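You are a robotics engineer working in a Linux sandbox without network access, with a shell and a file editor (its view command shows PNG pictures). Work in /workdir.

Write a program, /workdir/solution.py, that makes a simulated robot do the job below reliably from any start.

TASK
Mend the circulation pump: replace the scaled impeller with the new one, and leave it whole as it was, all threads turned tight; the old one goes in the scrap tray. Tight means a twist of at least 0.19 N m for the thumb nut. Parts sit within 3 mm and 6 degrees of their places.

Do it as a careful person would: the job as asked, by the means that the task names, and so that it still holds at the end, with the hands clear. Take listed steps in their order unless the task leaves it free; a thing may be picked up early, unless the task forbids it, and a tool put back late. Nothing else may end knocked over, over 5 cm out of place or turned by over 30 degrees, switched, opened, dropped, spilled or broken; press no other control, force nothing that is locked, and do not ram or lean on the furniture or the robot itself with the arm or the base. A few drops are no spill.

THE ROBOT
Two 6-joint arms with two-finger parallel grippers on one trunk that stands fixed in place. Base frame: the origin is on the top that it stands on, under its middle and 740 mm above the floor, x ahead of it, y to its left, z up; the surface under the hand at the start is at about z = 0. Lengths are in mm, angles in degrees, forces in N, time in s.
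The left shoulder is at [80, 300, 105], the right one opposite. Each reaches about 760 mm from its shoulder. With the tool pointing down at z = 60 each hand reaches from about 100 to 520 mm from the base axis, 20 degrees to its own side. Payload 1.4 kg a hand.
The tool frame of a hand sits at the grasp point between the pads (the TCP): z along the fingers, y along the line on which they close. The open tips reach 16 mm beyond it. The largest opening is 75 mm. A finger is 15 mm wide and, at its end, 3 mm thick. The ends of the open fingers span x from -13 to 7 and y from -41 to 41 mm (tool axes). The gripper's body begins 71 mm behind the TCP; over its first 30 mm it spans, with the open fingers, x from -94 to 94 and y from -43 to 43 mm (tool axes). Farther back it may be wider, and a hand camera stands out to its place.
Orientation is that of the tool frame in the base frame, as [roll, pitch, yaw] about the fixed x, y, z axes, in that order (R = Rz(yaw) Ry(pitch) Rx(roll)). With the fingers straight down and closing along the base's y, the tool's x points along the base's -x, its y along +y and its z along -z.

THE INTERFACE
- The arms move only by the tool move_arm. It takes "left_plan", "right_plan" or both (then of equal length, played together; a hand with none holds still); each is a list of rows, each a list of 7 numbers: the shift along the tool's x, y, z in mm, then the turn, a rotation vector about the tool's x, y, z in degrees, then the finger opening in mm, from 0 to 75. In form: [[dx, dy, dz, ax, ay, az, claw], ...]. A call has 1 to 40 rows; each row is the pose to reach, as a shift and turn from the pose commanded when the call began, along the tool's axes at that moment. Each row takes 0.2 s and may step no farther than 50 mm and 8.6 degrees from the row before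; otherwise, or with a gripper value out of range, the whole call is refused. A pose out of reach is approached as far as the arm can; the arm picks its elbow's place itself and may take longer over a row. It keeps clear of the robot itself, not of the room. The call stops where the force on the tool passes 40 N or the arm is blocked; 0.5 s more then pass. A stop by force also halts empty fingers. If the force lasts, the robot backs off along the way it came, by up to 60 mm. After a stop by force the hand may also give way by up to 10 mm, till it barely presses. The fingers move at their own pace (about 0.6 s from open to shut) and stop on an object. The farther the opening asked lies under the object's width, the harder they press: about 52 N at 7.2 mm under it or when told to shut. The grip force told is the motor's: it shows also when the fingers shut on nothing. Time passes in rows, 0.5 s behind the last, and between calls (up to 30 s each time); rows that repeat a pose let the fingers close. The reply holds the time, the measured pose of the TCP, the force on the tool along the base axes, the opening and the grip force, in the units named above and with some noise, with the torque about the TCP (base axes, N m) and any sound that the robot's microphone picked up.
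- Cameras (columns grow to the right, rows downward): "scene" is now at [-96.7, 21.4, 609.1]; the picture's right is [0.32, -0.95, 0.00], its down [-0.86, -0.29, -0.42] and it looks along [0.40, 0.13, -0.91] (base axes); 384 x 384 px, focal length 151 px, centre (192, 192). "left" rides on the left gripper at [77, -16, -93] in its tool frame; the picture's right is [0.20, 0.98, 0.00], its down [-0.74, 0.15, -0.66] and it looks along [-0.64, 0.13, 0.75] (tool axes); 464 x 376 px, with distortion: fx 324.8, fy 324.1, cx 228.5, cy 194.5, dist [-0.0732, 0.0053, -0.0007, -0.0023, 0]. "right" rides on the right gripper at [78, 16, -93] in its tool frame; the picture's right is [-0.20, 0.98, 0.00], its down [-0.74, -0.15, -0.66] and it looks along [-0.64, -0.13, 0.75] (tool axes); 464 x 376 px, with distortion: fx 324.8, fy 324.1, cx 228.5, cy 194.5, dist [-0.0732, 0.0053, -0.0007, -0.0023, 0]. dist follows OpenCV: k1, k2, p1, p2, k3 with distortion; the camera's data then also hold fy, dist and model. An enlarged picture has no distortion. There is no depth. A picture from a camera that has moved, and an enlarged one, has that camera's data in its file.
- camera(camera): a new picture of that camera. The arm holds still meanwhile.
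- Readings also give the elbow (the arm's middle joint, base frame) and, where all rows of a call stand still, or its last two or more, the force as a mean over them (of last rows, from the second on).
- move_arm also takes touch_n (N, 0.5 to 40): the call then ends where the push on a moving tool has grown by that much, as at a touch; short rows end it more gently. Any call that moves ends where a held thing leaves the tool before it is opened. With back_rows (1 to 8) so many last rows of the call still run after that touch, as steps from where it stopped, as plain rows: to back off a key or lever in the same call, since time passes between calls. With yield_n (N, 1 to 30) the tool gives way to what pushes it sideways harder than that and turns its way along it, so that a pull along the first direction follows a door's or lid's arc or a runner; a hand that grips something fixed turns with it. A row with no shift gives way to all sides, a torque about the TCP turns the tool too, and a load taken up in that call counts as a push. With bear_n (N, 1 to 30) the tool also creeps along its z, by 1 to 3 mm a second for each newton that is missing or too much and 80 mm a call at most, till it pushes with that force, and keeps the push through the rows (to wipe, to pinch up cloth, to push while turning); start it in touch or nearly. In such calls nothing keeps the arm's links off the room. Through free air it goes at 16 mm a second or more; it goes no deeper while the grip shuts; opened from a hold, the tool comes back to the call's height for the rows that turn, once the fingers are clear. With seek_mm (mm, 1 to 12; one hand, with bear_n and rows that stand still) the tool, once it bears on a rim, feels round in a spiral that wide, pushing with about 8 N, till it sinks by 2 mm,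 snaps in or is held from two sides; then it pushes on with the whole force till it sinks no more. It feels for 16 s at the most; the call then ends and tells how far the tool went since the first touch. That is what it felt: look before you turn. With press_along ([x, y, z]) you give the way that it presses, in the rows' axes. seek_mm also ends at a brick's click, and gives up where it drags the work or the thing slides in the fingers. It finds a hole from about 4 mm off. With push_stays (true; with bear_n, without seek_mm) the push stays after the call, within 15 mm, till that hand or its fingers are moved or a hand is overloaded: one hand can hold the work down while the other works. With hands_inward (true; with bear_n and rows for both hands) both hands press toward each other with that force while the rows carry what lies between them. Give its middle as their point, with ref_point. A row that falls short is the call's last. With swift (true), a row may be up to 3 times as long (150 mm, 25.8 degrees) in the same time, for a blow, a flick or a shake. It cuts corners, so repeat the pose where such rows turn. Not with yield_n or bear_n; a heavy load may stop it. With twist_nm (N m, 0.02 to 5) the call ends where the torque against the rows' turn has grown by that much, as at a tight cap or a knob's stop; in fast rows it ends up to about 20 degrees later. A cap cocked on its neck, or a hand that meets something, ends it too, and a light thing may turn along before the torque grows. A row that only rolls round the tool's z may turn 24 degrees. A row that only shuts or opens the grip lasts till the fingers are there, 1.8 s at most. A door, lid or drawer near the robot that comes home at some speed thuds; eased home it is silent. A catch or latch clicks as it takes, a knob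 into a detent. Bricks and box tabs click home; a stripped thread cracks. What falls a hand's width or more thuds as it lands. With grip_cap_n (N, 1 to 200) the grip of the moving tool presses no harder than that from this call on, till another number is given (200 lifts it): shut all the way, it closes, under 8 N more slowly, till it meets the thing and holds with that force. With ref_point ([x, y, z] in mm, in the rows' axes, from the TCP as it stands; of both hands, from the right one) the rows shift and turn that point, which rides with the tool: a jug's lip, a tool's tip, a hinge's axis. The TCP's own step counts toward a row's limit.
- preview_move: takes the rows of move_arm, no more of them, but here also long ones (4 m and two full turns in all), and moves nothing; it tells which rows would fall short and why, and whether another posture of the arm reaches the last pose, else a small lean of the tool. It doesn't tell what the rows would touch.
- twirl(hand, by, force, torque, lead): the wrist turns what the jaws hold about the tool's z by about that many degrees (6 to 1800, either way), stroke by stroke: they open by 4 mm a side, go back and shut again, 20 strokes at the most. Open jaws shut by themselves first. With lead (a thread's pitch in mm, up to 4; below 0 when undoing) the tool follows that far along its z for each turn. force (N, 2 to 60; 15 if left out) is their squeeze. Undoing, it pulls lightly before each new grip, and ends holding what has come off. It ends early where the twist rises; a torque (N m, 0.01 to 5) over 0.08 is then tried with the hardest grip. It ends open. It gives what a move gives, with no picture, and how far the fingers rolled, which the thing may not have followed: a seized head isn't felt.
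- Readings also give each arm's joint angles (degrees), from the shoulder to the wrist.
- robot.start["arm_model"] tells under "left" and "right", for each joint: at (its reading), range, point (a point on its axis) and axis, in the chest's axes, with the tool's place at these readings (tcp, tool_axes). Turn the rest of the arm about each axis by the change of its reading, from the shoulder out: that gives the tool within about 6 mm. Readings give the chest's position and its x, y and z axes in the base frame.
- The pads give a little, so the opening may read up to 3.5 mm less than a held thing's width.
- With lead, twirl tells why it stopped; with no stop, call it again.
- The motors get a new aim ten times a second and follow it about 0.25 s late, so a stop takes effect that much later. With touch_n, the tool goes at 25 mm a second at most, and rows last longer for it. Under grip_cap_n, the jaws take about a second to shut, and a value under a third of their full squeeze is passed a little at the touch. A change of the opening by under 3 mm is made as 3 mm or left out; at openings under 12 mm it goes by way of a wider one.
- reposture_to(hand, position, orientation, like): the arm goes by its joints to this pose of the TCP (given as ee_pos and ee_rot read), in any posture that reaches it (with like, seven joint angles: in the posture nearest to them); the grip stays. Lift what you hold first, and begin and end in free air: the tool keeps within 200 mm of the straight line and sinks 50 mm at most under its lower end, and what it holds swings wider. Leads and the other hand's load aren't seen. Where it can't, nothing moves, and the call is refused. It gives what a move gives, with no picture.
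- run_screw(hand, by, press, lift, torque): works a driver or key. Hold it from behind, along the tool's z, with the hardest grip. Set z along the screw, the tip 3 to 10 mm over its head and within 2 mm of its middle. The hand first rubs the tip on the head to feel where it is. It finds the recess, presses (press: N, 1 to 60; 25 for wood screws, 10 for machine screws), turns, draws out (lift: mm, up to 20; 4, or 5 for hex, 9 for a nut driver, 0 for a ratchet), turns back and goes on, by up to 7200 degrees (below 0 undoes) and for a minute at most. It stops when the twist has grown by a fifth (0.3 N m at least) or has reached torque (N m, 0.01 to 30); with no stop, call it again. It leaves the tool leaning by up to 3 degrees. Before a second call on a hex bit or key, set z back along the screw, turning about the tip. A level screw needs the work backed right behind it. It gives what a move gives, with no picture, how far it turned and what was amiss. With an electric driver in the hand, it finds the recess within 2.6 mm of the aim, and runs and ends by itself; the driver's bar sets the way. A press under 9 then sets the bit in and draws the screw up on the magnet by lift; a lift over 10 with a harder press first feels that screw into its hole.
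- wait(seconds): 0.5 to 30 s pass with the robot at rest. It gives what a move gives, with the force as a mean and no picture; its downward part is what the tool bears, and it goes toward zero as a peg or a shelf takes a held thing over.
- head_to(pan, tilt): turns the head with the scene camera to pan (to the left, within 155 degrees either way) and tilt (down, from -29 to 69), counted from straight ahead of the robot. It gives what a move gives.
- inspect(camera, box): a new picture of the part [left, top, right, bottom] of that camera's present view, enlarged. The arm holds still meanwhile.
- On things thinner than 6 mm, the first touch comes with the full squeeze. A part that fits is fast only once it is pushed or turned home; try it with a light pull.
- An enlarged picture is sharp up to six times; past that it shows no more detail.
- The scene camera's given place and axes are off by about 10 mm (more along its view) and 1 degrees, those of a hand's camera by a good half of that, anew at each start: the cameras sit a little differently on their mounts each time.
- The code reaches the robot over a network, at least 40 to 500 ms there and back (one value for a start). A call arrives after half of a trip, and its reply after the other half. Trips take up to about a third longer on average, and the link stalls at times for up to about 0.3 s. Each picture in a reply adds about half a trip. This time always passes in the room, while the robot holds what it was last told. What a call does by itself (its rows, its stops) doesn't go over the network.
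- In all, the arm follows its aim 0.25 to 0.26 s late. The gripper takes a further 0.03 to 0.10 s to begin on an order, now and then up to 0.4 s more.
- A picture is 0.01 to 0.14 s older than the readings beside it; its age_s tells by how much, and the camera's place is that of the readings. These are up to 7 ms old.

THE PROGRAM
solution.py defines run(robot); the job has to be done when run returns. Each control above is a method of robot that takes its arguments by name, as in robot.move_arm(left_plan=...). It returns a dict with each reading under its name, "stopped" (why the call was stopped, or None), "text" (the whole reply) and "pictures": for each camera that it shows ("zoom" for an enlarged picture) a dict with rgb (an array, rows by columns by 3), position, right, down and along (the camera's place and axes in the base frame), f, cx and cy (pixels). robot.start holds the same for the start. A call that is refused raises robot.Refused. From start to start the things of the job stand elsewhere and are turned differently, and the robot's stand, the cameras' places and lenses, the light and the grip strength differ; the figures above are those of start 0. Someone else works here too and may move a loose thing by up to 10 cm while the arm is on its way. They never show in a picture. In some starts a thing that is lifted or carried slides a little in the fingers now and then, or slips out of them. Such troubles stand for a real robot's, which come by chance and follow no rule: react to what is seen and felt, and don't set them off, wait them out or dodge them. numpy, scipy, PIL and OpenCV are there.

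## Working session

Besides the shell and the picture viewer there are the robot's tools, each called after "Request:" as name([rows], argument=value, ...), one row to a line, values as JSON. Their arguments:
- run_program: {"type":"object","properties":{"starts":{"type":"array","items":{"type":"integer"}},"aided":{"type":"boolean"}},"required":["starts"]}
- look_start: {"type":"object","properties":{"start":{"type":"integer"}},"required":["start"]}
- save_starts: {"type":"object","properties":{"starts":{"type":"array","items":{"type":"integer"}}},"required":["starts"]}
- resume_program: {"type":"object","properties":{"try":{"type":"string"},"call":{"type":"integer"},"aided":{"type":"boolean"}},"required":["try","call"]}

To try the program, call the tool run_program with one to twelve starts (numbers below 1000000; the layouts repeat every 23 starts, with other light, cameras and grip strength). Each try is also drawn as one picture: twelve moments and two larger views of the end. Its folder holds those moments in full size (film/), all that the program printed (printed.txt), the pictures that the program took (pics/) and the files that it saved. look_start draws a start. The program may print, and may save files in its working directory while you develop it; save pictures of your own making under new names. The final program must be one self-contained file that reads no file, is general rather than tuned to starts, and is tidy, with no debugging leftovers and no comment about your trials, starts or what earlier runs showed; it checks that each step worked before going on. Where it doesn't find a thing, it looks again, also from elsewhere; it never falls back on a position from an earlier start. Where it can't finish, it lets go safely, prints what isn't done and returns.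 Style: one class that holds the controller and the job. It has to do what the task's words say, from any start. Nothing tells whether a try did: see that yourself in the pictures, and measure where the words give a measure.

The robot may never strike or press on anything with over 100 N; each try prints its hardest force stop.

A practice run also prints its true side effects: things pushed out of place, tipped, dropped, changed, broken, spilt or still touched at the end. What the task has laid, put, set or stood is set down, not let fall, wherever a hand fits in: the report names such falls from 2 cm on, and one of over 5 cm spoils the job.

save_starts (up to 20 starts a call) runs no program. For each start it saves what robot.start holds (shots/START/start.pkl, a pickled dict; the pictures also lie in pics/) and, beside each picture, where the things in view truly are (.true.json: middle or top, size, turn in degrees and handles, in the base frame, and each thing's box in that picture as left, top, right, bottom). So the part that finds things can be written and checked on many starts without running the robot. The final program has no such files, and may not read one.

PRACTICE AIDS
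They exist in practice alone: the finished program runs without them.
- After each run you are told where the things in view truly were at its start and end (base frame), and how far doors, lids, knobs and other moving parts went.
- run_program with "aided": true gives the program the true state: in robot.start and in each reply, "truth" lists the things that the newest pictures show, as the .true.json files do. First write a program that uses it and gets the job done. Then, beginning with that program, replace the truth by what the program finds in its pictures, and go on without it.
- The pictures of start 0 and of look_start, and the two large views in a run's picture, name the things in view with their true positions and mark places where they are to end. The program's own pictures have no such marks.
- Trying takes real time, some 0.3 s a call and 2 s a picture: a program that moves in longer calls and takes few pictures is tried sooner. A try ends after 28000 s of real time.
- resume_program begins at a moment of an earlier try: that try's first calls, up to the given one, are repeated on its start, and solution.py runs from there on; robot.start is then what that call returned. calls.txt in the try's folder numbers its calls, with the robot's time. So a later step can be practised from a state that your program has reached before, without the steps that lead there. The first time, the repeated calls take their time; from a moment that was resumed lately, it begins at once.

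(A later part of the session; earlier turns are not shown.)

```bash
cd /workdir/dev; cat p4.py
```

```text
    # ---- what is where

    def in_pump(self, part, rise=0.0):
        """The pose of a part that stands so far over its seat."""
        return self.pump @ frame((part.x, 0, part.seat + rise))

    def where(self, part):
        if part is self.held:
            return self.tool() @ self.grasp
        return self.in_pump(part, part.rise) if part.place == "pump" else part.pose

    def assembly(self, but=None):
        """The pump's shape with the parts that are on it."""
        return BODY + [solid for part in self.parts if part.place == "pump" and part is not but
                       for solid in moved(part.shape, part.x, part.seat + part.rise)]

    def loose(self, but=None):
        """Shapes and poses of the parts that are off the pump."""
        return [(part.shape, self.where(part)) for part in self.parts
                if part.place != "pump" and part is not but and self.where(part) is not None]

    def headroom(self):
        """The height of a carried part's underside, or of the fingertips, that clears the pump."""
        return max(solid[6] for solid in self.assembly()) + 10

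    def things(self, but=None):
        """Shapes and poses of all that is known to stand on the bench."""
        things = [(BODY, self.pump), (walls(SCRAP_TRAY), self.scrap_tray), (walls(PARTS_TRAY), self.parts_tray),
                  (LEAFLET, self.leaflet)]
        things += [(part.shape, self.where(part)) for part in self.parts if part is not self.held and part is not but]
        return [(shape, pose) for shape, pose in things if pose is not None]

    def relief(self, P, margin, but=None):
        """The height of the tallest thing within a margin of each point."""
        top = np.zeros(len(P))
        for shape, pose in self.things(but):
            if norm(P[:, :2] - pose[:2, 3], axis=1).min() < 280:
                local = apply(inv(upright(pose, 0)), P)
                for solid in shape:
                    local[:, 2] = (solid[5] + solid[6]) / 2
                    hit = self.inside([solid], local, -margin)
                    top[hit] = np.maximum(top[hit], solid[6] + pose[2, 3])
        return top

    def screened(self, p, eye, but=None):
        """Whether something stands between a point and a camera."""
        line = np.linspace(p, eye, 150)
        return any(self.inside(shape, apply(inv(pose), line), -2).any() for shape, pose in self.things(but))

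    def eye(self, T):
        """The hand camera's place for a pose of the tool."""
        return (T @ inv(self.mount))[:3, 3]

    def hides(self, part, T):
        """Whether something hides a loose part from the hand at a pose."""
        return self.screened(apply(part.pose, (0, 0, part.height / 2)) + (0, 0, 8), self.eye(T), part)

    def floor_at(self, p):
        """The height of the bench, of a tray's floor or of the pump's plate."""
        floors = ((SCRAP_TRAY[0], self.scrap_tray, TRAY_FLOOR), (PARTS_TRAY[0], self.parts_tray, TRAY_FLOOR),
                  (BODY[0], self.pump, 6))
        return max(z * self.inside([solid], np.r_[apply(inv(pose), p)[:2], solid[5] + 1], 0)
                   for solid, pose, z in floors)

    # ---- looking

    def fit(self, picture, shape, pose, height, spread, others=(), **search):
        """Like locate, with poses in the base frame."""
        camera = inv(picture["pose"])
        others = [(other, camera @ its_pose) for other, its_pose in others]
        T, share, _ = self.locate(picture, shape, camera @ pose, (0, 0, height), spread, others, **search)
        return picture["pose"] @ T, share

    def fit_pump(self, picture, pose, spread, reach, but=None):
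        """The pump's pose near an expected one, without going by the one part whose height is in doubt."""
        centre = pose @ up(90)
        others = self.loose() + ([(but.shape, self.where(but))] if but else [])
        expected = upright(centre, centre[2, 3]) @ up(-90)
        return self.fit(picture, self.assembly(but), expected, 90, spread, others, reach=reach,
                        depths=np.arange(-spread[2], spread[2] + 1, 3), yaws=(0,) if reach < 30 else range(-12, 13, 4))

    def see_pump(self, picture, spread=(4, 4, 3, 0.3, 0.3, 1), reach=16, but=None):
        T, share = self.fit_pump(picture, self.pump, spread, reach, but)
        if share > 0.45:
            self.pump = T
        return share > 0.45

    def scan_pump(self, picture, pose, reach, count):
        shape = [solid for solid in self.assembly() if solid[6] > 70 or solid is BODY[0]]
        return self.scan(picture, shape, GREY, 0, pose[:3, 3], reach, yaw_of(pose) + np.arange(-20, 21, 4), count)

    def rescan_pump(self, picture, reach=130):
        """Finds the pump in a picture where it may be well off its known place."""
        fits = [self.fit_pump(picture, pose, (12, 12, 12, 3, 3, 3), 40)
                for _, pose in self.scan_pump(picture, self.pump, reach, 3)]
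        T, share = max(fits, key=lambda fit: fit[1])
        if share > 0.5:
            self.pump = T
        return share > 0.5

    def see_held(self, picture):
        """Updates how the held part sits in the fingers. It is expected where it was gripped, or last slid to."""
        part, tool = self.held, self.tool()
        yaws = np.arange(-9, 10, 3) if part is self.cover else (0,)
        T, share = self.fit(picture, part.shape, tool @ self.first_grasp, part.grip, (1.5, 1.5, 1.5, 0.6, 0.6, 6),
                            reach=18, depths=(-3, 0, 3), yaws=yaws)
        for tip in (0, -12, 12, -25, 25) if share < 0.5 else ():
            pose = tool @ frame(PAD) @ turn(y=tip) @ frame(-PAD) @ self.first_grasp
            slid, its_share = self.fit(picture, part.shape, pose, part.grip, (5, 5, 5, 3, 3, 6), reach=30,
                                       depths=(-8, -4, 0, 4, 8), yaws=2 * np.array(yaws), keep=2)
            if its_share > max(share + 0.1, 0.6):
                T, share = slid, its_share
        if share > 0.45:
            self.grasp = inv(tool) @ T
            if norm(vec_of(inv(self.first_grasp) @ self.grasp)) > 3.5:
                self.first_grasp = self.grasp
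        return share > 0.45

    def see_part(self, part, picture, reach=14):
        """Updates the pose of a part that lies near its known place."""
        centre = part.pose @ up(part.height)
        expected = part.pose if slope_of(part.pose) > 3 else upright(centre, centre[2, 3]) @ up(-part.height)
        others = self.loose(part) + [(self.assembly(), self.pump)]
        search = dict(reach=reach, depths=(-3, 0, 3), yaws=(-4, 0, 4) if part is self.cover else (0,))
        T, share = self.fit(picture, part.shape, expected, part.height, (8, 8, 3, 0.6, 0.6, 3), others, **search)
        if share < 0.6:
            tipped, its_share = self.fit(picture, part.shape, expected, part.height, (8, 8, 6, 8, 8, 4), others,
                                         **search)
            T, share = (tipped, its_share) if its_share > share + 0.15 else (T, share)
        if share < (0.58 if slope_of(expected) < 45 else 0.48) or self.tint(picture, part, T) < 0.15:
            return False
        part.pose = T
        return True

    def colours(self, picture, shape, pose):
        """The colours just inside the outline of a shape at a pose."""
        P = self.visible(picture, shape, inv(picture["pose"]) @ pose)[0] * [0.8, 0.8, 1]
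        uv, _, seen = self.on_picture(picture, inv(picture["pose"]) @ pose, P, P)
        u, v = uv[seen].round().astype(int).T
        return self.chroma(picture["image"][v, u])

    def tint(self, picture, part, pose):
        """How well the colour at a pose suits a part."""
        colours = self.colours(picture, part.shape, pose)
        return self.likeness(colours, part.colour).sum() / max(1, len(colours))

    def agreement(self, picture, shape, pose, others):
        """How well the picture's edges run along those of a shape at a pose."""
        camera = inv(picture["pose"])
        _, uv, normals = self.visible(picture, shape, camera @ pose, [(other, camera @ T) for other, T in others], 1.0)
        return self.slide(picture, uv, normals, 0)[0, 0]

    def candidates(self, part, picture, centre, reach):
        """Likely poses of a loose part, on the bench or on the pump, leaving out places that are hidden or taken."""
        yaws = yaw_of(part.pose) + (np.arange(-90, 90, 5) if part is self.cover else np.zeros(1))
        taken = [self.where(other)[:3, 3] for other in self.parts
                 if other is not part and self.where(other) is not None]
        found = [(score, up(self.floor_at(pose[:3, 3]) - 2) @ pose)
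                 for score, pose in self.scan(picture, part.shape, part.colour, 2, centre, reach, yaws, 12)]
        if norm(centre[:2] - self.pump[:2, 3]) < reach + 40:
            top = 101 if self.cover.place == "pump" else 86
            on_top = self.scan(picture, part.shape, part.colour, top, self.pump[:3, 3], 50, yaws, 2)
            found += [(0.9 * score, pose) for score, pose in on_top]
        return [pose for score, pose in sorted(found, key=lambda pair: -pair[0])
                if score > 0.22 and all(norm(pose[:3, 3] - other) > 22 for other in taken) and
                not self.screened(apply(pose, (0, 0, part.height + 3)), picture["pose"][:3, 3], part)][:3]

    def identify(self, part, picture):
        """Updates the pose of a part that lies near its known place, upright or not. A tipped nut has to shimmer."""
        middle, yaw, floor = apply(part.pose, (0, 0, part.height / 2)), yaw_of(part.pose), part.pose[2, 3]
        picture, others = self.enlarge(picture, middle), self.loose(part) + [(self.assembly(), self.pump)]
        ray = middle - picture["pose"][:3, 3]
        fits = []
        for (slope, heading), shape in product([way for way in ATTITUDES if way[0] <= part.tips], part.looks):
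            pose = frame(middle) @ turn(z=heading) @ turn(y=slope) @ turn(z=yaw - heading) @ up(-part.height / 2)
            pose = frame(ray / ray[2] * (floor - span(part.shape, pose)[0])) @ pose
            sway = 2 if slope % 180 else 0.8
            T, _ = self.fit(picture, shape, pose, part.height / 2, (2, 2, 2, sway, sway, 3), others, reach=36,
                            depths=(-6, 0, 6) if slope == 0 else (0,),
                            yaws=(-4, 0, 4) if part is self.cover else (0,), keep=1)
            score = np.mean([self.agreement(picture, look, T, others) for look in part.looks])
            fits.append((score + part.steady * (slope == 0), T))
        score, T = max(fits, key=lambda fit: fit[0])
        tipped = slope_of(T) > 5
        least = (0.3 if part.shape is NUT else 0.52 if tipped else 0.47) + part.steady * (not tipped)
        if score < least or self.tint(picture, part, T) < 0.15:
            return False
        if tipped and part.shape is NUT and norm(self.colours(picture, KNURLED_NUT, T).std(0)) < 0.09:
            return False
        part.pose = T
        return True

    def spot(self, part, picture, reach):
        """Searches a hand picture for a loose part."""
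        last = part.pose
        for part.pose in self.candidates(part, picture, last[:3, 3], reach):
            if self.identify(part, picture):
                return True
        part.pose = last
        return False

    def viewpoint(self, p, back, spin):
        """A pose of the hand over the pump's height that looks at a place with that spin, from that far short of it."""
        q = p - back * rot([0, 0, self.azimuth(p) + spin])[:, 0]
        spin = np.clip(spin + wrap(self.azimuth(p) - self.azimuth(q)), -105, 105)
        for radius in np.r_[np.clip(self.radius(q), 190, 480):189:-20]:
            T = self.hovering(radius, self.azimuth(q), self.headroom() + (self.held.grip if self.held else 20), spin)
            if self.hand_clear(T, 75, margin=6):
                break
        return T

    def glance(self, p, back=50, part=None):
        """A picture of a place; if a part is looked for there, from a side on which nothing hides it."""
        ways = [(65, 105), (65, -105)] if self.radius(p) < 210 else [(back, spin) for spin in (0, 55, -55, 105, -105)]
        views = [self.viewpoint(p, *way) for way in (ways if part else ways[:1])]
        T = next((T for T in views if not self.screened(p + (0, 0, 12), self.eye(T), part)), views[0])
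        self.opening = self.opening if self.held else 75
        self.carry(T)
        return self.snap()

    def see_scrap_tray(self):
        """Updates the scrap tray's pose, by the hand camera or else by overviews. Returns a hand picture of it."""
        for surveyed in (False, True):
            picture = self.glance(self.scrap_tray[:3, 3], 30)
            score, pose = self.scan(picture, SCRAP_TRAY, RED, 0, self.scrap_tray[:3, 3], 130, range(0, 90, 2), 1)[0]
            if score > 0.3:
                self.scrap_tray = pose
            if score > 0.3 or surveyed:
                return picture
            self.find_scrap_tray()

    def find_scrap_tray(self):
        for picture in map(self.align, self.overviews()):
            score, pose = self.scan(picture, SCRAP_TRAY, RED, 0, BENCH, 480, range(0, 90, 2), 1)[0]
            if score > 0.5:
                self.scrap_tray = pose
                return
        raise RuntimeError("the scrap tray is nowhere to be seen")

    def search(self, part):
        """Finds a loose part that isn't at its known place: near it, round the pump, then all over the bench."""
        last = part.pose
        p = last[:3, 3] * [1, 1, 0]
        sideways = rot([0, 0, self.azimuth(p)])[:, 1] * 120
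        round_pump = sorted(apply(self.pump, [(70, 0, 6), (-70, 0, 6), (0, 75, 6), (0, -75, 6)]),
                            key=lambda q: norm(q - p))
        places = [(p, 70), (p, 170), *((q, 50) for q in round_pump), (p + sideways, 90), (p - sideways, 90)]
        near = ((self.glance(q, back, part), q, 230) for q, back in places)
        wide = ((self.align(picture), np.array(BENCH), 480) for picture in self.overviews())
        for picture, centre, reach in chain(near, wide):
            for part.pose in self.candidates(part, picture, centre, reach):
                view = self.glance(apply(part.pose, (0, 0, part.height / 2)), 50, part)
                self.see_pump(view, (8, 8, 6, 1, 1, 1), 25)
                if self.spot(part, view, 50):
                    return
            part.pose = last
        raise RuntimeError(f"the {part.name} is nowhere to be seen")

    def overviews(self):
        """Overviews with the arm to either side, and then with the head turned."""
        pan, tilt = self.robot.start["head pan, tilt"]
        for azimuth, swing in ((90, 0), (-20, 0), (90, 30), (90, -30)):
            self.travel(self.hovering(240, azimuth, 160), 160)
            if abs(self.state["head pan, tilt"][0] - pan - swing) > 3:
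                self.call("head_to", pan=pan + swing, tilt=tilt)
            yield self.overview()

    def align(self, picture):
        """Corrects the pose of an overview by the pump in it."""
        T, share = self.fit(picture, self.assembly(), self.pump, 60, (20, 20, 15, 1, 1, 1),
                            reach=45, depths=(-20, -10, 0, 10, 20))
        return dict(picture, pose=self.pump @ inv(T) @ picture["pose"]) if share > 0.45 else picture

    def pump_guesses(self, pictures):
        """Places where the pump may stand, with its likely yaws: from overviews, then all over the hand's range."""
        fitted = 0
        for picture in self.overviews():
            pictures.append(picture)
            if fitted < 0.75:
                mount, share, _ = self.fit_mount(self.snap(), 75)
                if share > fitted:
                    self.mount, fitted = mount, share
            if fitted <= 0.5:
                continue
            least = 0.33 if len(pictures) == 1 else 0.22
            for score, pose in self.scan(picture, PUMP_TOP, GREY, 0, BENCH, 480, range(0, 180, 4)):
                if score > least and pose[0, 3] > 120 and 130 < self.radius(pose[:3, 3]) < 480:
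                    yield pose[:3, 3], [yaw_of(pose)]
        for radius, azimuth in product((250, 370), (-20, 10, 40, -50, 70)) if fitted > 0.5 else ():
            yield self.polar(radius, azimuth), range(0, 180, 36)

    def confirm_pump(self, p, yaws):
        """Looks for the pump around a place with the hand camera, allowing for a wrist that isn't as it reads."""
        self.pump = frame(p)
        picture = self.glance(p, max(45, self.radius(p) - 300))
        fits = []
        for yaw in yaws:
            guesses = []
            for pitch, roll in product((0, -4, 4, -8, 8), (0, -4, 4)):
                offsets = np.array([0.0, 0, 0, pitch, roll, 0])
                view = dict(picture, pose=self.corrected(self.joints(), self.reading(), offsets) @ inv(self.mount))
                guesses.append((*self.scan_pump(view, frame(p) @ turn(z=yaw), 130, 1)[0], view, offsets))
            guesses.sort(key=lambda guess: -guess[0])
            fits += [(*self.fit_pump(view, pose, (12, 12, 12, 3, 3, 3), 40), offsets)
                     for _, pose, view, offsets in guesses[:6]]
        T, share, offsets = max(fits, key=lambda fit: fit[1])
        if share > 0.55:
            self.pump, self.offsets = T, offsets
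        return share > 0.55

    def find_pump(self):
        """Finds the pump and ends with the hand over it. Returns the overviews taken."""
        pictures = []
        for p, yaws in self.pump_guesses(pictures):
            if self.confirm_pump(p, yaws):
                seen = self.pump[:3, 3] * [1, 1, 0]
                if norm(seen[:2] - p[:2]) < 60 or self.confirm_pump(seen, [yaw_of(self.pump)]):
                    return pictures
        raise RuntimeError("the pump is nowhere to be seen")

    def fit_offsets(self, sightings):
        """Adds the present view of the pump to the sightings, and fits the joints' offsets and its pose to them."""
        sightings.append((self.joints(), self.reading(), inv(self.pump) @ self.tool()))

        def misses(x):
            pump = frame((x[6], x[7], 0)) @ turn(z=x[8])
            views = [vec_of(inv(self.corrected(q, read, x[:6])) @ pump @ seen) for q, read, seen in sightings]
            return np.r_[x[:6] / [1, 0.7, 1, 3, 3, 3], (views / np.repeat([0.8, 0.25], 3)).ravel()]

        x = least_squares(misses, np.r_[self.offsets, self.pump[:2, 3], yaw_of(self.pump)], loss="soft_l1", f_scale=3).x
        self.offsets, self.pump = x[:6], frame((x[6], x[7], 0)) @ turn(z=x[8])
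        self.doubt = max(0, 3 - len(sightings))

    def warmth(self, picture, pose, point):
        """How much more red than blue shows at a point of the pump; 0 if it is out of sight."""
        uv, _, seen = self.on_picture(picture, inv(picture["pose"]) @ pose, point[None], point[None])
        if not seen[0] or self.screened(apply(pose, point + (0, 0, 6)), picture["pose"][:3, 3]):
            return 0
        return self.chroma(picture["image"][int(uv[0, 1]), int(uv[0, 0])]) @ (1, -1)

    def calibrate(self):
        """Looks at the pump from several postures to learn the joints' offsets and on which side its pipe is."""
        sightings, warmths = [], []
        self.fit_offsets(sightings)
        for back, spin in ((30, 0), (0, 55), (0, 105), (70, 30), (0, -55), (0, -105), (-20, 0)):
            p = self.pump[:3, 3]
            self.travel(self.hovering(max(self.radius(p) - back, 190), self.azimuth(p), 155, spin), 155)
            picture = self.snap()
            if self.see_pump(picture, (8, 8, 6, 2, 2, 2), 35) or self.rescan_pump(picture, 50):
                warmths.append([self.warmth(picture, self.pump @ turn(z=yaw), PIPE_END) for yaw in (0, 180)])
                self.fit_offsets(sightings)
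        if len(sightings) < 4:
            raise RuntimeError("the hand camera doesn't make out the pump")
        self.pump = self.pump @ turn(z=180 * np.max(warmths, 0).argmin())

    def survey(self):
        """Finds the pump, both trays, the leaflet and the new impeller."""
        pictures = self.find_pump()
        self.calibrate()
        things = ((SCRAP_TRAY, RED, range(0, 90, 2)), (PARTS_TRAY, YELLOW, range(0, 180, 2)),
                  (LEAFLET_LINES, PAPER, range(-180, 0, 2)))
        best = [(0, None)] * len(things)
        for picture in map(self.align, chain(pictures, self.overviews())):
            for k, (shape, colour, yaws) in enumerate(things):
                found = self.scan(picture, shape, colour, 0, BENCH, 480, yaws)
                if shape is LEAFLET_LINES:
                    found = [(score, pose) for score, pose in found if apply(inv(pose), self.pump[:3, 3])[1] < -120]
                best[k] = max([best[k], *found], key=lambda pair: pair[0])
            if best[0][0] > 0.5 and best[1][0] > 0.3:
                break
        else:
            raise RuntimeError("a tray is nowhere to be seen")
        self.scrap_tray, self.parts_tray, self.leaflet = (pose if score > 0.28 else None for score, pose in best)
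        self.new.pose = self.parts_tray @ up(TRAY_FLOOR)
        on_tray = [pose for pose in self.candidates(self.new, picture, self.parts_tray[:3, 3], 190) if pose[2, 3] > 1]
        self.new.pose = (on_tray + [self.new.pose])[0]
        if not self.spot(self.new, self.glance(self.new.pose[:3, 3]), 60):
            self.search(self.new)
```

```bash
cd /workdir/dev; cat p7.py; cat t5.py; cat dbg.py; cat e11.py e14.py; cat build.py
```

```text
    # ---- threads

    def sweep(self, nut, tilt, start, end, rise=0.0):
        """Poses that turn the hand about a nut's axis, rising with its thread."""
        count = max(1, int(np.ceil(abs(end - start) / 23)))
        return [self.grip_pose(nut, self.in_pump(nut, np.clip(nut.rise + rise * k, 0, THREAD)),
                               start + (end - start) * k, tilt)
                for k in np.arange(1, count + 1) / count]

    def straddle(self, nut):
        """Brings the open fingers round a nut on its stud. Returns the tilt and the spins for its strokes."""
        for _ in range(4):
            tilt, low, high = self.plan_strokes(nut)
            middle = min(range(low + 50, high + 1, 5), key=lambda spin: abs(spin) + self.blindness(nut, spin))
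            if self.reach_for(nut, inv(self.where(nut)) @ self.grip_pose(nut, self.where(nut), middle, tilt)):
                return tilt, low, middle, high
        raise RuntimeError("the fingers didn't get round a thumb nut")

    def stroke(self, nut, tilt, start, middle, end, squeeze, **options):
        """One turn of the wrist with the nut in the fingers, from and back to the middle spin. Returns its angle."""
        self.follow([*self.sweep(nut, tilt, middle, start), squeeze], swift=True)
        self.follow(self.sweep(nut, tilt, start, end, PITCH * (end - start) / 360), swift=True, **options)
        end = wrap(yaw_of(self.tool()) - self.azimuth(self.where(nut)[:3, 3]))
        angle = max(0, abs(end - start) - 8)
        nut.rise = np.clip(nut.rise + np.sign(end - start) * PITCH * angle / 360, 0, THREAD)
        self.follow([nut.gape, *self.sweep(nut, tilt, end, middle)], swift=True)
        self.see_pump(self.snap(), (2, 2, 1, 0.2, 0.2, 0.5), 8)
        return angle

    def unscrew(self, nut, squeeze):
        """Turns a nut off its thread, so that it rests on the stud's tip."""
        tilt, low, middle, high = self.straddle(nut)
        for _ in range(int(np.ceil((THREAD - min(nut.rise, 4) + 0.5) / PITCH * 360 / (high - low - 8)))):
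            self.stroke(nut, tilt, low, middle, high, squeeze)
        self.withdraw()
        self.gauge(nut, THREAD)

    def tighten(self, nut, tilt, middle, squeeze):
        """Turns a nut on in small steps. It is tight if the twist is there early and the fingers then slip on it."""
        self.follow([squeeze])
        twists = []
        for spin in range(middle, middle - 48, -6):
            self.follow(self.sweep(nut, tilt, spin, spin - 6), hold=2)
            twists.append(self.state["left_moment"][2])
        self.follow([nut.gape, *self.sweep(nut, tilt, middle - 48, middle)], swift=True)
        return max(twists[:5]) >= TIGHT

    def screw(self, nut, grip):
        """Runs a nut down with a grip that slips before the thread can suffer. Tells whether it came tight."""
        tilt, low, middle, high = self.straddle(nut)
        self.follow([nut.squeeze])
        felt = max(1, self.state["left_gripper_force"])
        squeeze = nut.width - np.clip((nut.width - nut.squeeze) * grip / felt, 2.5, 8)
        self.follow([nut.gape])
        tight = False
        for _ in range(int((nut.rise + 1) / PITCH * 360 / (high - low - 8)) + 3):
            resisted = self.stroke(nut, tilt, high, middle, low, squeeze, twist_nm=0.22) < high - low - 20
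            tight = (resisted or nut.rise == 0) and self.tighten(nut, tilt, middle, squeeze)
            if tight:
                break
        self.withdraw()
        return tight

    # ---- the job

    def book_cover(self):
        """Keeps the nuts off the place that the cover will need."""
        pose = self.plan_parking(self.cover, inv(self.plan_hold(self.cover, "bench")), [])
        self.booked = list(apply(pose, self.outline(COVER, np.array([1.0, 0, 1e3]), 12)[0]))

    def remove(self, nut):
        self.book_cover()
        for attempt in range(4):
            self.unscrew(nut, nut.squeeze - 1.5 * attempt)
            for _ in range(2):
                if nut.place == "pump" and nut.rise >= THREAD:
                    self.take(nut, "bench")
            if nut.place != "pump":
                self.bring(nut, "bench")
                self.booked = []
                return
        raise RuntimeError("a thumb nut doesn't come off")

    def fasten(self, nut):
        """Screws a nut on. It is down on the cover if it comes tight after its thread's full count of turns."""
        for attempt in range(4):
            self.bring(nut, "pump")
            tight = self.screw(nut, NUT_GRIP + 4 * attempt)
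            counted, down = nut.rise, self.gauge(nut, 0.0)
            if tight and down and counted < 1.5 + attempt:
                return
            if nut.place == "pump" and (tight or not down):
                nut.rise = min(nut.rise, counted)
                self.remove(nut)
        raise RuntimeError("a thumb nut doesn't come tight")

    def gather(self):
        """Fetches nuts that have fallen close by the pump, while it is open and low."""
        for nut in self.nuts:
            if self.by_pump(nut.pose[:3, 3]):
                self.search(nut)
                nut.place = "astray"
                self.bring(nut, "bench")

    def check_scrap(self):
        """Makes sure that the old impeller lies in the scrap tray."""
        for _ in range(3):
            self.bring(self.old, "scrap")
            picture = self.see_scrap_tray()
            if not (self.see_part(self.old, picture) or self.spot(self.old, picture, 130)):
                self.search(self.old)
            if np.abs((inv(self.scrap_tray) @ self.old.pose)[:2, 3]).max() < 52:
                return
            self.old.place = "bench"
        raise RuntimeError("the old impeller doesn't stay in the scrap tray")

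    def steps(self):
        yield "finding the things", self.survey
        for nut in self.nuts:
            yield "taking off a thumb nut", partial(self.remove, nut)
        for part in (self.cover, self.ring):
            yield f"taking off the {part.name}", partial(self.bring, part, "bench")
        yield "scrapping the old impeller", self.check_scrap
        yield "gathering the thumb nuts", self.gather
        for part in (self.new, self.ring, self.cover):
            yield f"fitting the {part.name}", partial(self.bring, part, "pump")
        for nut in self.nuts:
            yield "tightening a thumb nut", partial(self.fasten, nut)
        yield "checking the scrap tray", self.check_scrap

    def empty_hand(self):
        for _ in range(3):
            if self.held is not None:
                self.park(self.held)

    def stand_clear(self):
        self.withdraw()
        self.travel(self.hovering(240, 60, 160), 160)

    def work(self):
        """Runs the job's steps until one fails, then puts down what is held and takes the hand out of the way."""
        steps = list(self.steps())
        for series in (steps, [("putting down what is held", self.empty_hand)], [("standing clear", self.stand_clear)]):
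            for k, (_, step) in enumerate(series):
                try:
                    step()
                except (RuntimeError, ValueError, self.robot.Refused) as trouble:
                    print(f"Stopped: {trouble}. Not done: {', '.join(name for name, _ in series[k:])}.")
                    break

# offline planning check on true layouts
from sv import *
import time,json
def layout(i):
    j=job(i); T={}
    for s in (i,i+23):
        for f in glob.glob(f'/workdir/shots/{s}/pics/*.true.json'): T.update(tdict(json.load(open(f))['things']))
    L,o=loadrun(folder(i))
    for _,r in L: T.update(tdict(r.get('truth',[])))
    P=lambda n,z=0: frame([*T[n]['centre'][:2],z])@turn(z=T[n]['yaw'])
    j.pump=P('pump cover'); j.scrap_tray=P('scrap tray'); j.parts_tray=P('parts tray'); j.leaflet=P('leaflet'); j.new.pose=P('new impeller',4)
    j.spares_body=lambda T: True; j.doubt=0
    if len(sys.argv)>3: j.offsets=np.array([0,0,0,*map(float,sys.argv[3].split(','))])
    return j,T
def desc(j,T): return 'r%3.0f s%4.0f t%2.0f'%(j.radius(apply(T,PAD)),wrap(yaw_of(T)-j.azimuth(apply(T,PAD))),slope_of(T@DOWN))
if __name__=='__main__':
  ims=[]
  for i in range(int(sys.argv[1]),int(sys.argv[2])):
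    j,T=layout(i); t0=time.time(); out='%2d r%3.0f '%(i,j.radius(j.pump[:3,3]))
    try:
        B=j.plan_parking(j.cover,inv(j.plan_hold(j.cover,'bench')),[]); B=list(apply(B,j.outline(COVER,np.array([1,0,1e3]),12)[0]))
        for n in j.nuts: out+=' %s'%(j.plan_strokes(n),)
        for p in (*j.nuts,j.cover,j.ring,j.old):
            h=j.plan_hold(p,'bench'); j.grasp=inv(h); out+=' |'+p.name[:3]+' '+desc(j,j.where(p)@h)[5:]; p.place='hand'; j.held=p
            p.pose=j.plan_parking(p,j.grasp,B if p.shape is NUT else []) if p is not j.old else j.plan_scrapping(p); p.place='bench'; j.held=None; out+=' > '+desc(j,p.pose@h)
        poses=[(p.shape,p.pose) for p in j.parts]
        out+='\n      '
        for p in (j.new,j.ring,j.cover,*j.nuts):
            h=j.plan_hold(p,'pump'); out+=' |'+p.name[:3]+' '+desc(j,p.pose@h); p.place='hand'; j.held=p; y=j.seat_yaw(p,inv(h),1)
            out+=' > '+('RELAY' if y is None else desc(j,j.in_pump(p)@turn(z=y)@h)[5:]); p.place='pump'; j.held=None
    except RuntimeError as e: out+=' FAIL '+str(e); poses=[]
    print(out,'%.0fs'%(time.time()-t0),flush=True)
    im=np.full((300,400,3),255,np.uint8); px=lambda q:(int((850-q[1])/3),int((780-q[0])/3))
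    lf=T['leaflet']; LF=frame([*lf['centre'][:2],0])@turn(z=lf['yaw'])
    for shape,pose in poses+[(BODY,j.pump),(SCRAP_TRAY,j.scrap_tray),(PARTS_TRAY,j.parts_tray),([box(-210,210,-96,96,0,1,'xy')],LF),([tube(60,300,0,50,0,1,'o'),tube(0,0,0,55,0,1,'o')],np.eye(4))]:
        for q in apply(pose,j.outline(shape,np.array([1,0,1e3]),2)[0]): cv2.circle(im,px(q),0,(200,0,0) if shape in(NUT,RING,COVER) else (0,0,0))
    cv2.putText(im,str(i),(4,20),0,.7,(0,100,0),2); cv2.imwrite(f'/tmp/pl{i}.png',im)

import pickle, base64, zlib, time
np.set_printoptions(suppress=True, precision=2, linewidth=170)
_out = open('dbg.txt', 'w', buffering=1) if __import__('os').getcwd() != '/workdir/dev' else None
def say(*a): print(*a, file=_out)
class Dbg(Job):
    def __init__(self, robot):
        self.log, self.marks, self.ncalls, self.truth, self.depth, self.fits = [], {}, 0, {}, 0, []
        self.note(robot.start, "start")
        super().__init__(robot)
    def note(self, r, tag):
        k = 0
        for t in r.get("truth", ()):
            n = t["name"]
            if n == "thumb nut": n = "nut%d" % k; k += 1
            self.truth[n] = t
        r = {k: v for k, v in r.items() if k != "text"}; r["n"] = self.ncalls
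        if "pictures" in r and tag != "start": r["pictures"] = {c: dict(p, rgb=cv2.imencode(".jpg", p["rgb"], [1, 97, cv2.IMWRITE_JPEG_SAMPLING_FACTOR, cv2.IMWRITE_JPEG_SAMPLING_FACTOR_444])[1]) for c, p in r["pictures"].items()}
        self.log.append((tag, r))
    def call(self, name, **a):
        r = super().call(name, **a); self.ncalls += 1
        self.note(r, (name, {k: (v[-1] if k.endswith("plan") else v) for k, v in a.items()}))
        odd = [k[:150] + ('' if v is True or v is None else ' ' + str(v)[:100]) for k, v in r.items() if not k.startswith(("left_", "right_", "chest", "head", "left joints", "right joints", "stopped", "stops so far")) and k not in ("t", "text", "pictures", "truth", "arm_model")]
        if name not in ('preview_move', 'camera', 'inspect') and (r.get("stopped") or odd): say("   !", self.ncalls, r.get("t"), str(r.get("stopped"))[:150], odd)
        return r
    def snap(self):
        p = super().snap()
        self.log[-1][1]["dev"] = dict(tag=self.ncalls, tool=self.tool(), mount=self.mount.copy(), pump=getattr(self, "pump", None), width=self.state["left_gripper_width"], grasp=getattr(self, "grasp", None))
        return p
    def enlarge(self, picture, p):
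        z = super().enlarge(picture, p)
        self.log[-1][1]["dev"] = dict(tag=self.ncalls, tool=self.tool(), mount=self.mount.copy(), pump=self.pump, width=self.state["left_gripper_width"], pose=z["pose"], at=p)
        return z
    def identify(self, part, picture):
        self.mute = []; before = part.pose
        r = super().identify(part, picture)
        f, self.mute = self.mute, None
        self.log[-1][1]["dev"]["ident"] = dict(name=part.name, before=before, after=part.pose, ok=r, truth=self.truth.get(self.tname(part)), assembly=self.assembly(), loose=self.loose(part))
        ag = self.ags[-len(f) * len(part.looks):]; sc = np.reshape(ag, (len(f), -1)).mean(1); self.ags = []
        sl = np.array([slope_of(T) for T, _ in f])
        say("   " * self.depth + " ident", self.ncalls, part.name, r, " ".join("%d:%.2f" % (sl[m][sc[m].argmax()], sc[m].max()) for m in (sl < 10, (sl >= 10) & (sl < 65), (sl >= 65) & (sl < 150), sl >= 150) if m.any()), "-> slope %d" % slope_of(part.pose), self.err(part))
        return r
    def agreement(self, *a):
        r = super().agreement(*a); self.ags = getattr(self, "ags", []) + [r]
        return r
    def overview(self):
        p = super().overview()
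        for _, r in self.log[-16:]:
            if "zoom" in r.get("pictures", {}): r["pictures"] = {}
        self.log.append(("overview", dict(n=self.ncalls, pictures=dict(overview=dict({k: p[k] for k in ("pose", "f", "cx", "cy")}, rgb=cv2.imencode(".jpg", p["rgb"], [1, 97])[1])), truth=list(self.truth.values()))))
        return p
    def tname(self, part):
        if part.shape is NUT:
            c = [k for k in ("nut0", "nut1") if k in self.truth]
            P = self.where(part)
            return P is not None and min(c, key=lambda k: norm(np.array(self.truth[k]["centre"]) - apply(P, (0, 0, 8)))) if c else None
        return dict(cover="pump cover").get(part.name) or {"old impeller": "scaled impeller"}.get(part.name, part.name)
    def err(self, part):
        t = self.truth.get(self.tname(part))
        if not t or self.pump is None or self.where(part) is None: return ""
        P = self.where(part)
        return "| true %s tilt %s yaw %s err %s" % (t["centre"], t["tilt"], t["yaw"], (apply(P, (0, 0, part.height / 2)) - t["centre"]).round(1)) + (" rise %.1f" % part.rise if part.place == "pump" else "")
    def pose_text(self):
        T = self.tool(); p = apply(T, PAD)
        return "r%.0f az%.0f z%.1f s%.0f t%.0f w%.1f F%s" % (self.radius(p), self.azimuth(p), p[2], wrap(yaw_of(T) - self.azimuth(p)), slope_of(T @ DOWN), self.state["left_gripper_width"], self.state["left_force"])
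    def fit(self, picture, shape, pose, height, spread, others=(), **k):
        T, share = super().fit(picture, shape, pose, height, spread, others, **k)
        if getattr(self, "mute", None) is not None: self.mute.append((T, share)); return T, share
        name = {id(NUT): "nut", id(RING): "ring", id(COVER): "cover", id(IMPELLER): "imp"}.get(id(shape), "pump%d" % len(shape))
        self.fits.append((self.ncalls, shape, inv(picture["pose"]) @ T, share))
        say("   " * self.depth + " fit", self.ncalls, name, "%.2f" % share, vec_of(inv(pose @ up(height)) @ T @ up(height)).round(1))
        return T, share
    def scan(self, *a, **k):
        f = super().scan(*a, **k)
        say("   " * self.depth + " scan", [(round(s, 2), P[:2, 3].round().tolist(), round(yaw_of(P))) for s, P in f[:4]])
        return f
    def tighten(self, *a):
        n = len(self.log); r = super().tighten(*a)
        say("   twists", [(x["left_moment"][2], x["left_gripper_force"]) for _, x in self.log[n:-1]])
        return r
    def fit_offsets(self, s):
        super().fit_offsets(s); say("   offsets", self.offsets, self.pump[:2, 3])
    def spares_body(self, T):
        r = super().spares_body(T)
        if not r: say("   body in the way", T[:3, 3])
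        return r
    def steps(self):
        for k, (name, step) in enumerate(super().steps()):
            def f(k=k, step=step):
                self.stage = k; self.checkpoint("s%d" % k); step()
            if k >= getattr(self, "stage", 0): yield name, f
    def checkpoint(self, name):
        state = {k: v for k, v in self.__dict__.items() if k not in ("robot", "log", "marks", "fits")}
        state["state"] = {k: v for k, v in self.state.items() if k not in ("pictures", "arm_model")}
        self.marks[name] = pickle.dumps(state)
        say("== checkpoint", name, self.ncalls, self.state["t"])
    @classmethod
    def resume(cls, robot, blob):
        self = cls.__new__(cls)
        self.__dict__.update(pickle.loads(zlib.decompress(base64.b64decode(blob))))
        self.robot, self.log, self.marks, self.fits, self.depth = robot, [], {}, [], 0
        for p in self.parts: p.shape = next(s for s in (NUT, RING, COVER, IMPELLER) if s[0][4] == p.shape[0][4]); p.blur = 2.0 if p.shape is RING else 3.5; p.tips = 45 if p.shape in (RING, COVER) else 180; p.steady = getattr(p, 'steady', .05); p.looks = [p.shape] + [KNURLED_NUT] * (p.shape is NUT)
        return self
    def save(self):
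        pickle.dump(self.log, open("log.pkl", "wb")); pickle.dump(self.marks, open("marks.pkl", "wb")); pickle.dump(self.fits, open("fits.pkl", "wb"))
def _trace(name):
    inner = getattr(Dbg, name)
    def f(self, *a, **k):
        part = next((x for x in a if isinstance(x, SimpleNamespace)), self.held)
        args = " ".join(x.name + "/" + x.place if isinstance(x, SimpleNamespace) else str(x) for x in a if isinstance(x, (SimpleNamespace, str, int, float)))
        if name not in BRIEF: say("   " * self.depth + ">", name, args, "call", self.ncalls, "t", self.state["t"])
        self.depth += 1
        try: r = inner(self, *a, **k)
        finally: self.depth -= 1
        say("   " * self.depth + "<", name, args if name in BRIEF else "", r if isinstance(r, (bool, np.bool_, str, tuple)) else "%.2f" % r if isinstance(r, float) else "", self.pose_text(), self.err(part) if part else "")
        return r
    setattr(Dbg, name, f)
BRIEF = "slide_to watch sight gauge see_scrap_tray stroke let_go glance plan_strokes".split()
for _n in BRIEF + "find_pump calibrate survey search take lose set_down feel_guide insert unscrew screw tighten straddle gather".split():
    if hasattr(Job, _n): _trace(_n)
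def run(robot):
    j=Dbg.resume(robot,BLOB) if BLOB else Dbg(robot)
    try: j.work()
    except Exception:
        import traceback; say(traceback.format_exc()); print('CRASH',traceback.format_exc()[-300:])
    finally: j.save()
# recovery practice: let a nut go on purpose at random points of its carry
class Drop(Dbg):
    def drop(self, nut, rng, near):
        self.blocked = []
        for _ in range(6):
            if self.held is nut and slope_of(inv(self.grasp) @ DOWN) < 15: break
            self.take(nut, "pump") if self.held is None else self.park(nut)
        z = self.headroom() + nut.grip
        stud = self.in_pump(nut)[:3, 3]
        away = self.plan_parking(nut, self.grasp, [])[:3, 3]
        A, B = (self.raised(self.hand_pose(p * [1, 1, 0] + (0, 0, 20), 0, 0 if near else rng.uniform(12, 25)), z) for p in (stud, away))
        self.carry(A if near else B)
        if near:
            path = self.arc(A, B); k = rng.integers(0, 2)
            self.follow([*path[:k], nut.gape, *path[k:k + 4]])
        else: self.follow([nut.gape])
        self.call("wait", seconds=1)
        say("DROP near", near, self.ncalls)
        self.lose()
        say("LANDED", self.err(nut), "rel", apply(inv(self.pump), apply(nut.pose, (0, 0, 8))).round(), "slope", round(slope_of(nut.pose)))
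    def steps(self):
        rng = np.random.default_rng(int(abs(self.robot.start["left_ee_pos"][0]) * 100))
        nut = self.nuts[rng.integers(2)]
        def rounds():
            for k in range(6):
                self.checkpoint("d%d" % k)
                self.drop(nut, rng, k % 2 == 1)
                self.checkpoint("r%d" % k)
                for _ in range(4):
                    if slope_of(nut.pose) < 8 and not self.by_pump(nut.pose[:3, 3]): break
                    nut.place = "astray"; self.bring(nut, "bench")
                say("RECOVERED", self.err(nut), "slope", round(slope_of(nut.pose)))
        yield "survey", self.survey
        yield "nut", partial(self.remove, nut)
        yield "drops", rounds
def run(robot):
    j=Drop(robot)
    try: j.work()
    except Exception:
        import traceback; say(traceback.format_exc()); print('CRASH',traceback.format_exc()[-300:])
    finally: j.save()
import sys,glob,pickle,base64,zlib
src=''.join(open(f'/workdir/dev/{n}.py').read()+'\n' for n in sys.argv[1].split('+'))
blob=None
if len(sys.argv)>2:
    d=glob.glob(f'/workdir/runs/{sys.argv[2]}*')[0];m=pickle.load(open(d+'/marks.pkl','rb'))[sys.argv[3]]
    print(d.split('/')[-1],'call',pickle.loads(m)['ncalls']);blob=base64.b64encode(zlib.compress(m)).decode()
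open('/workdir/solution.py','w').write(src+f'\nBLOB={blob!r}\n')
```

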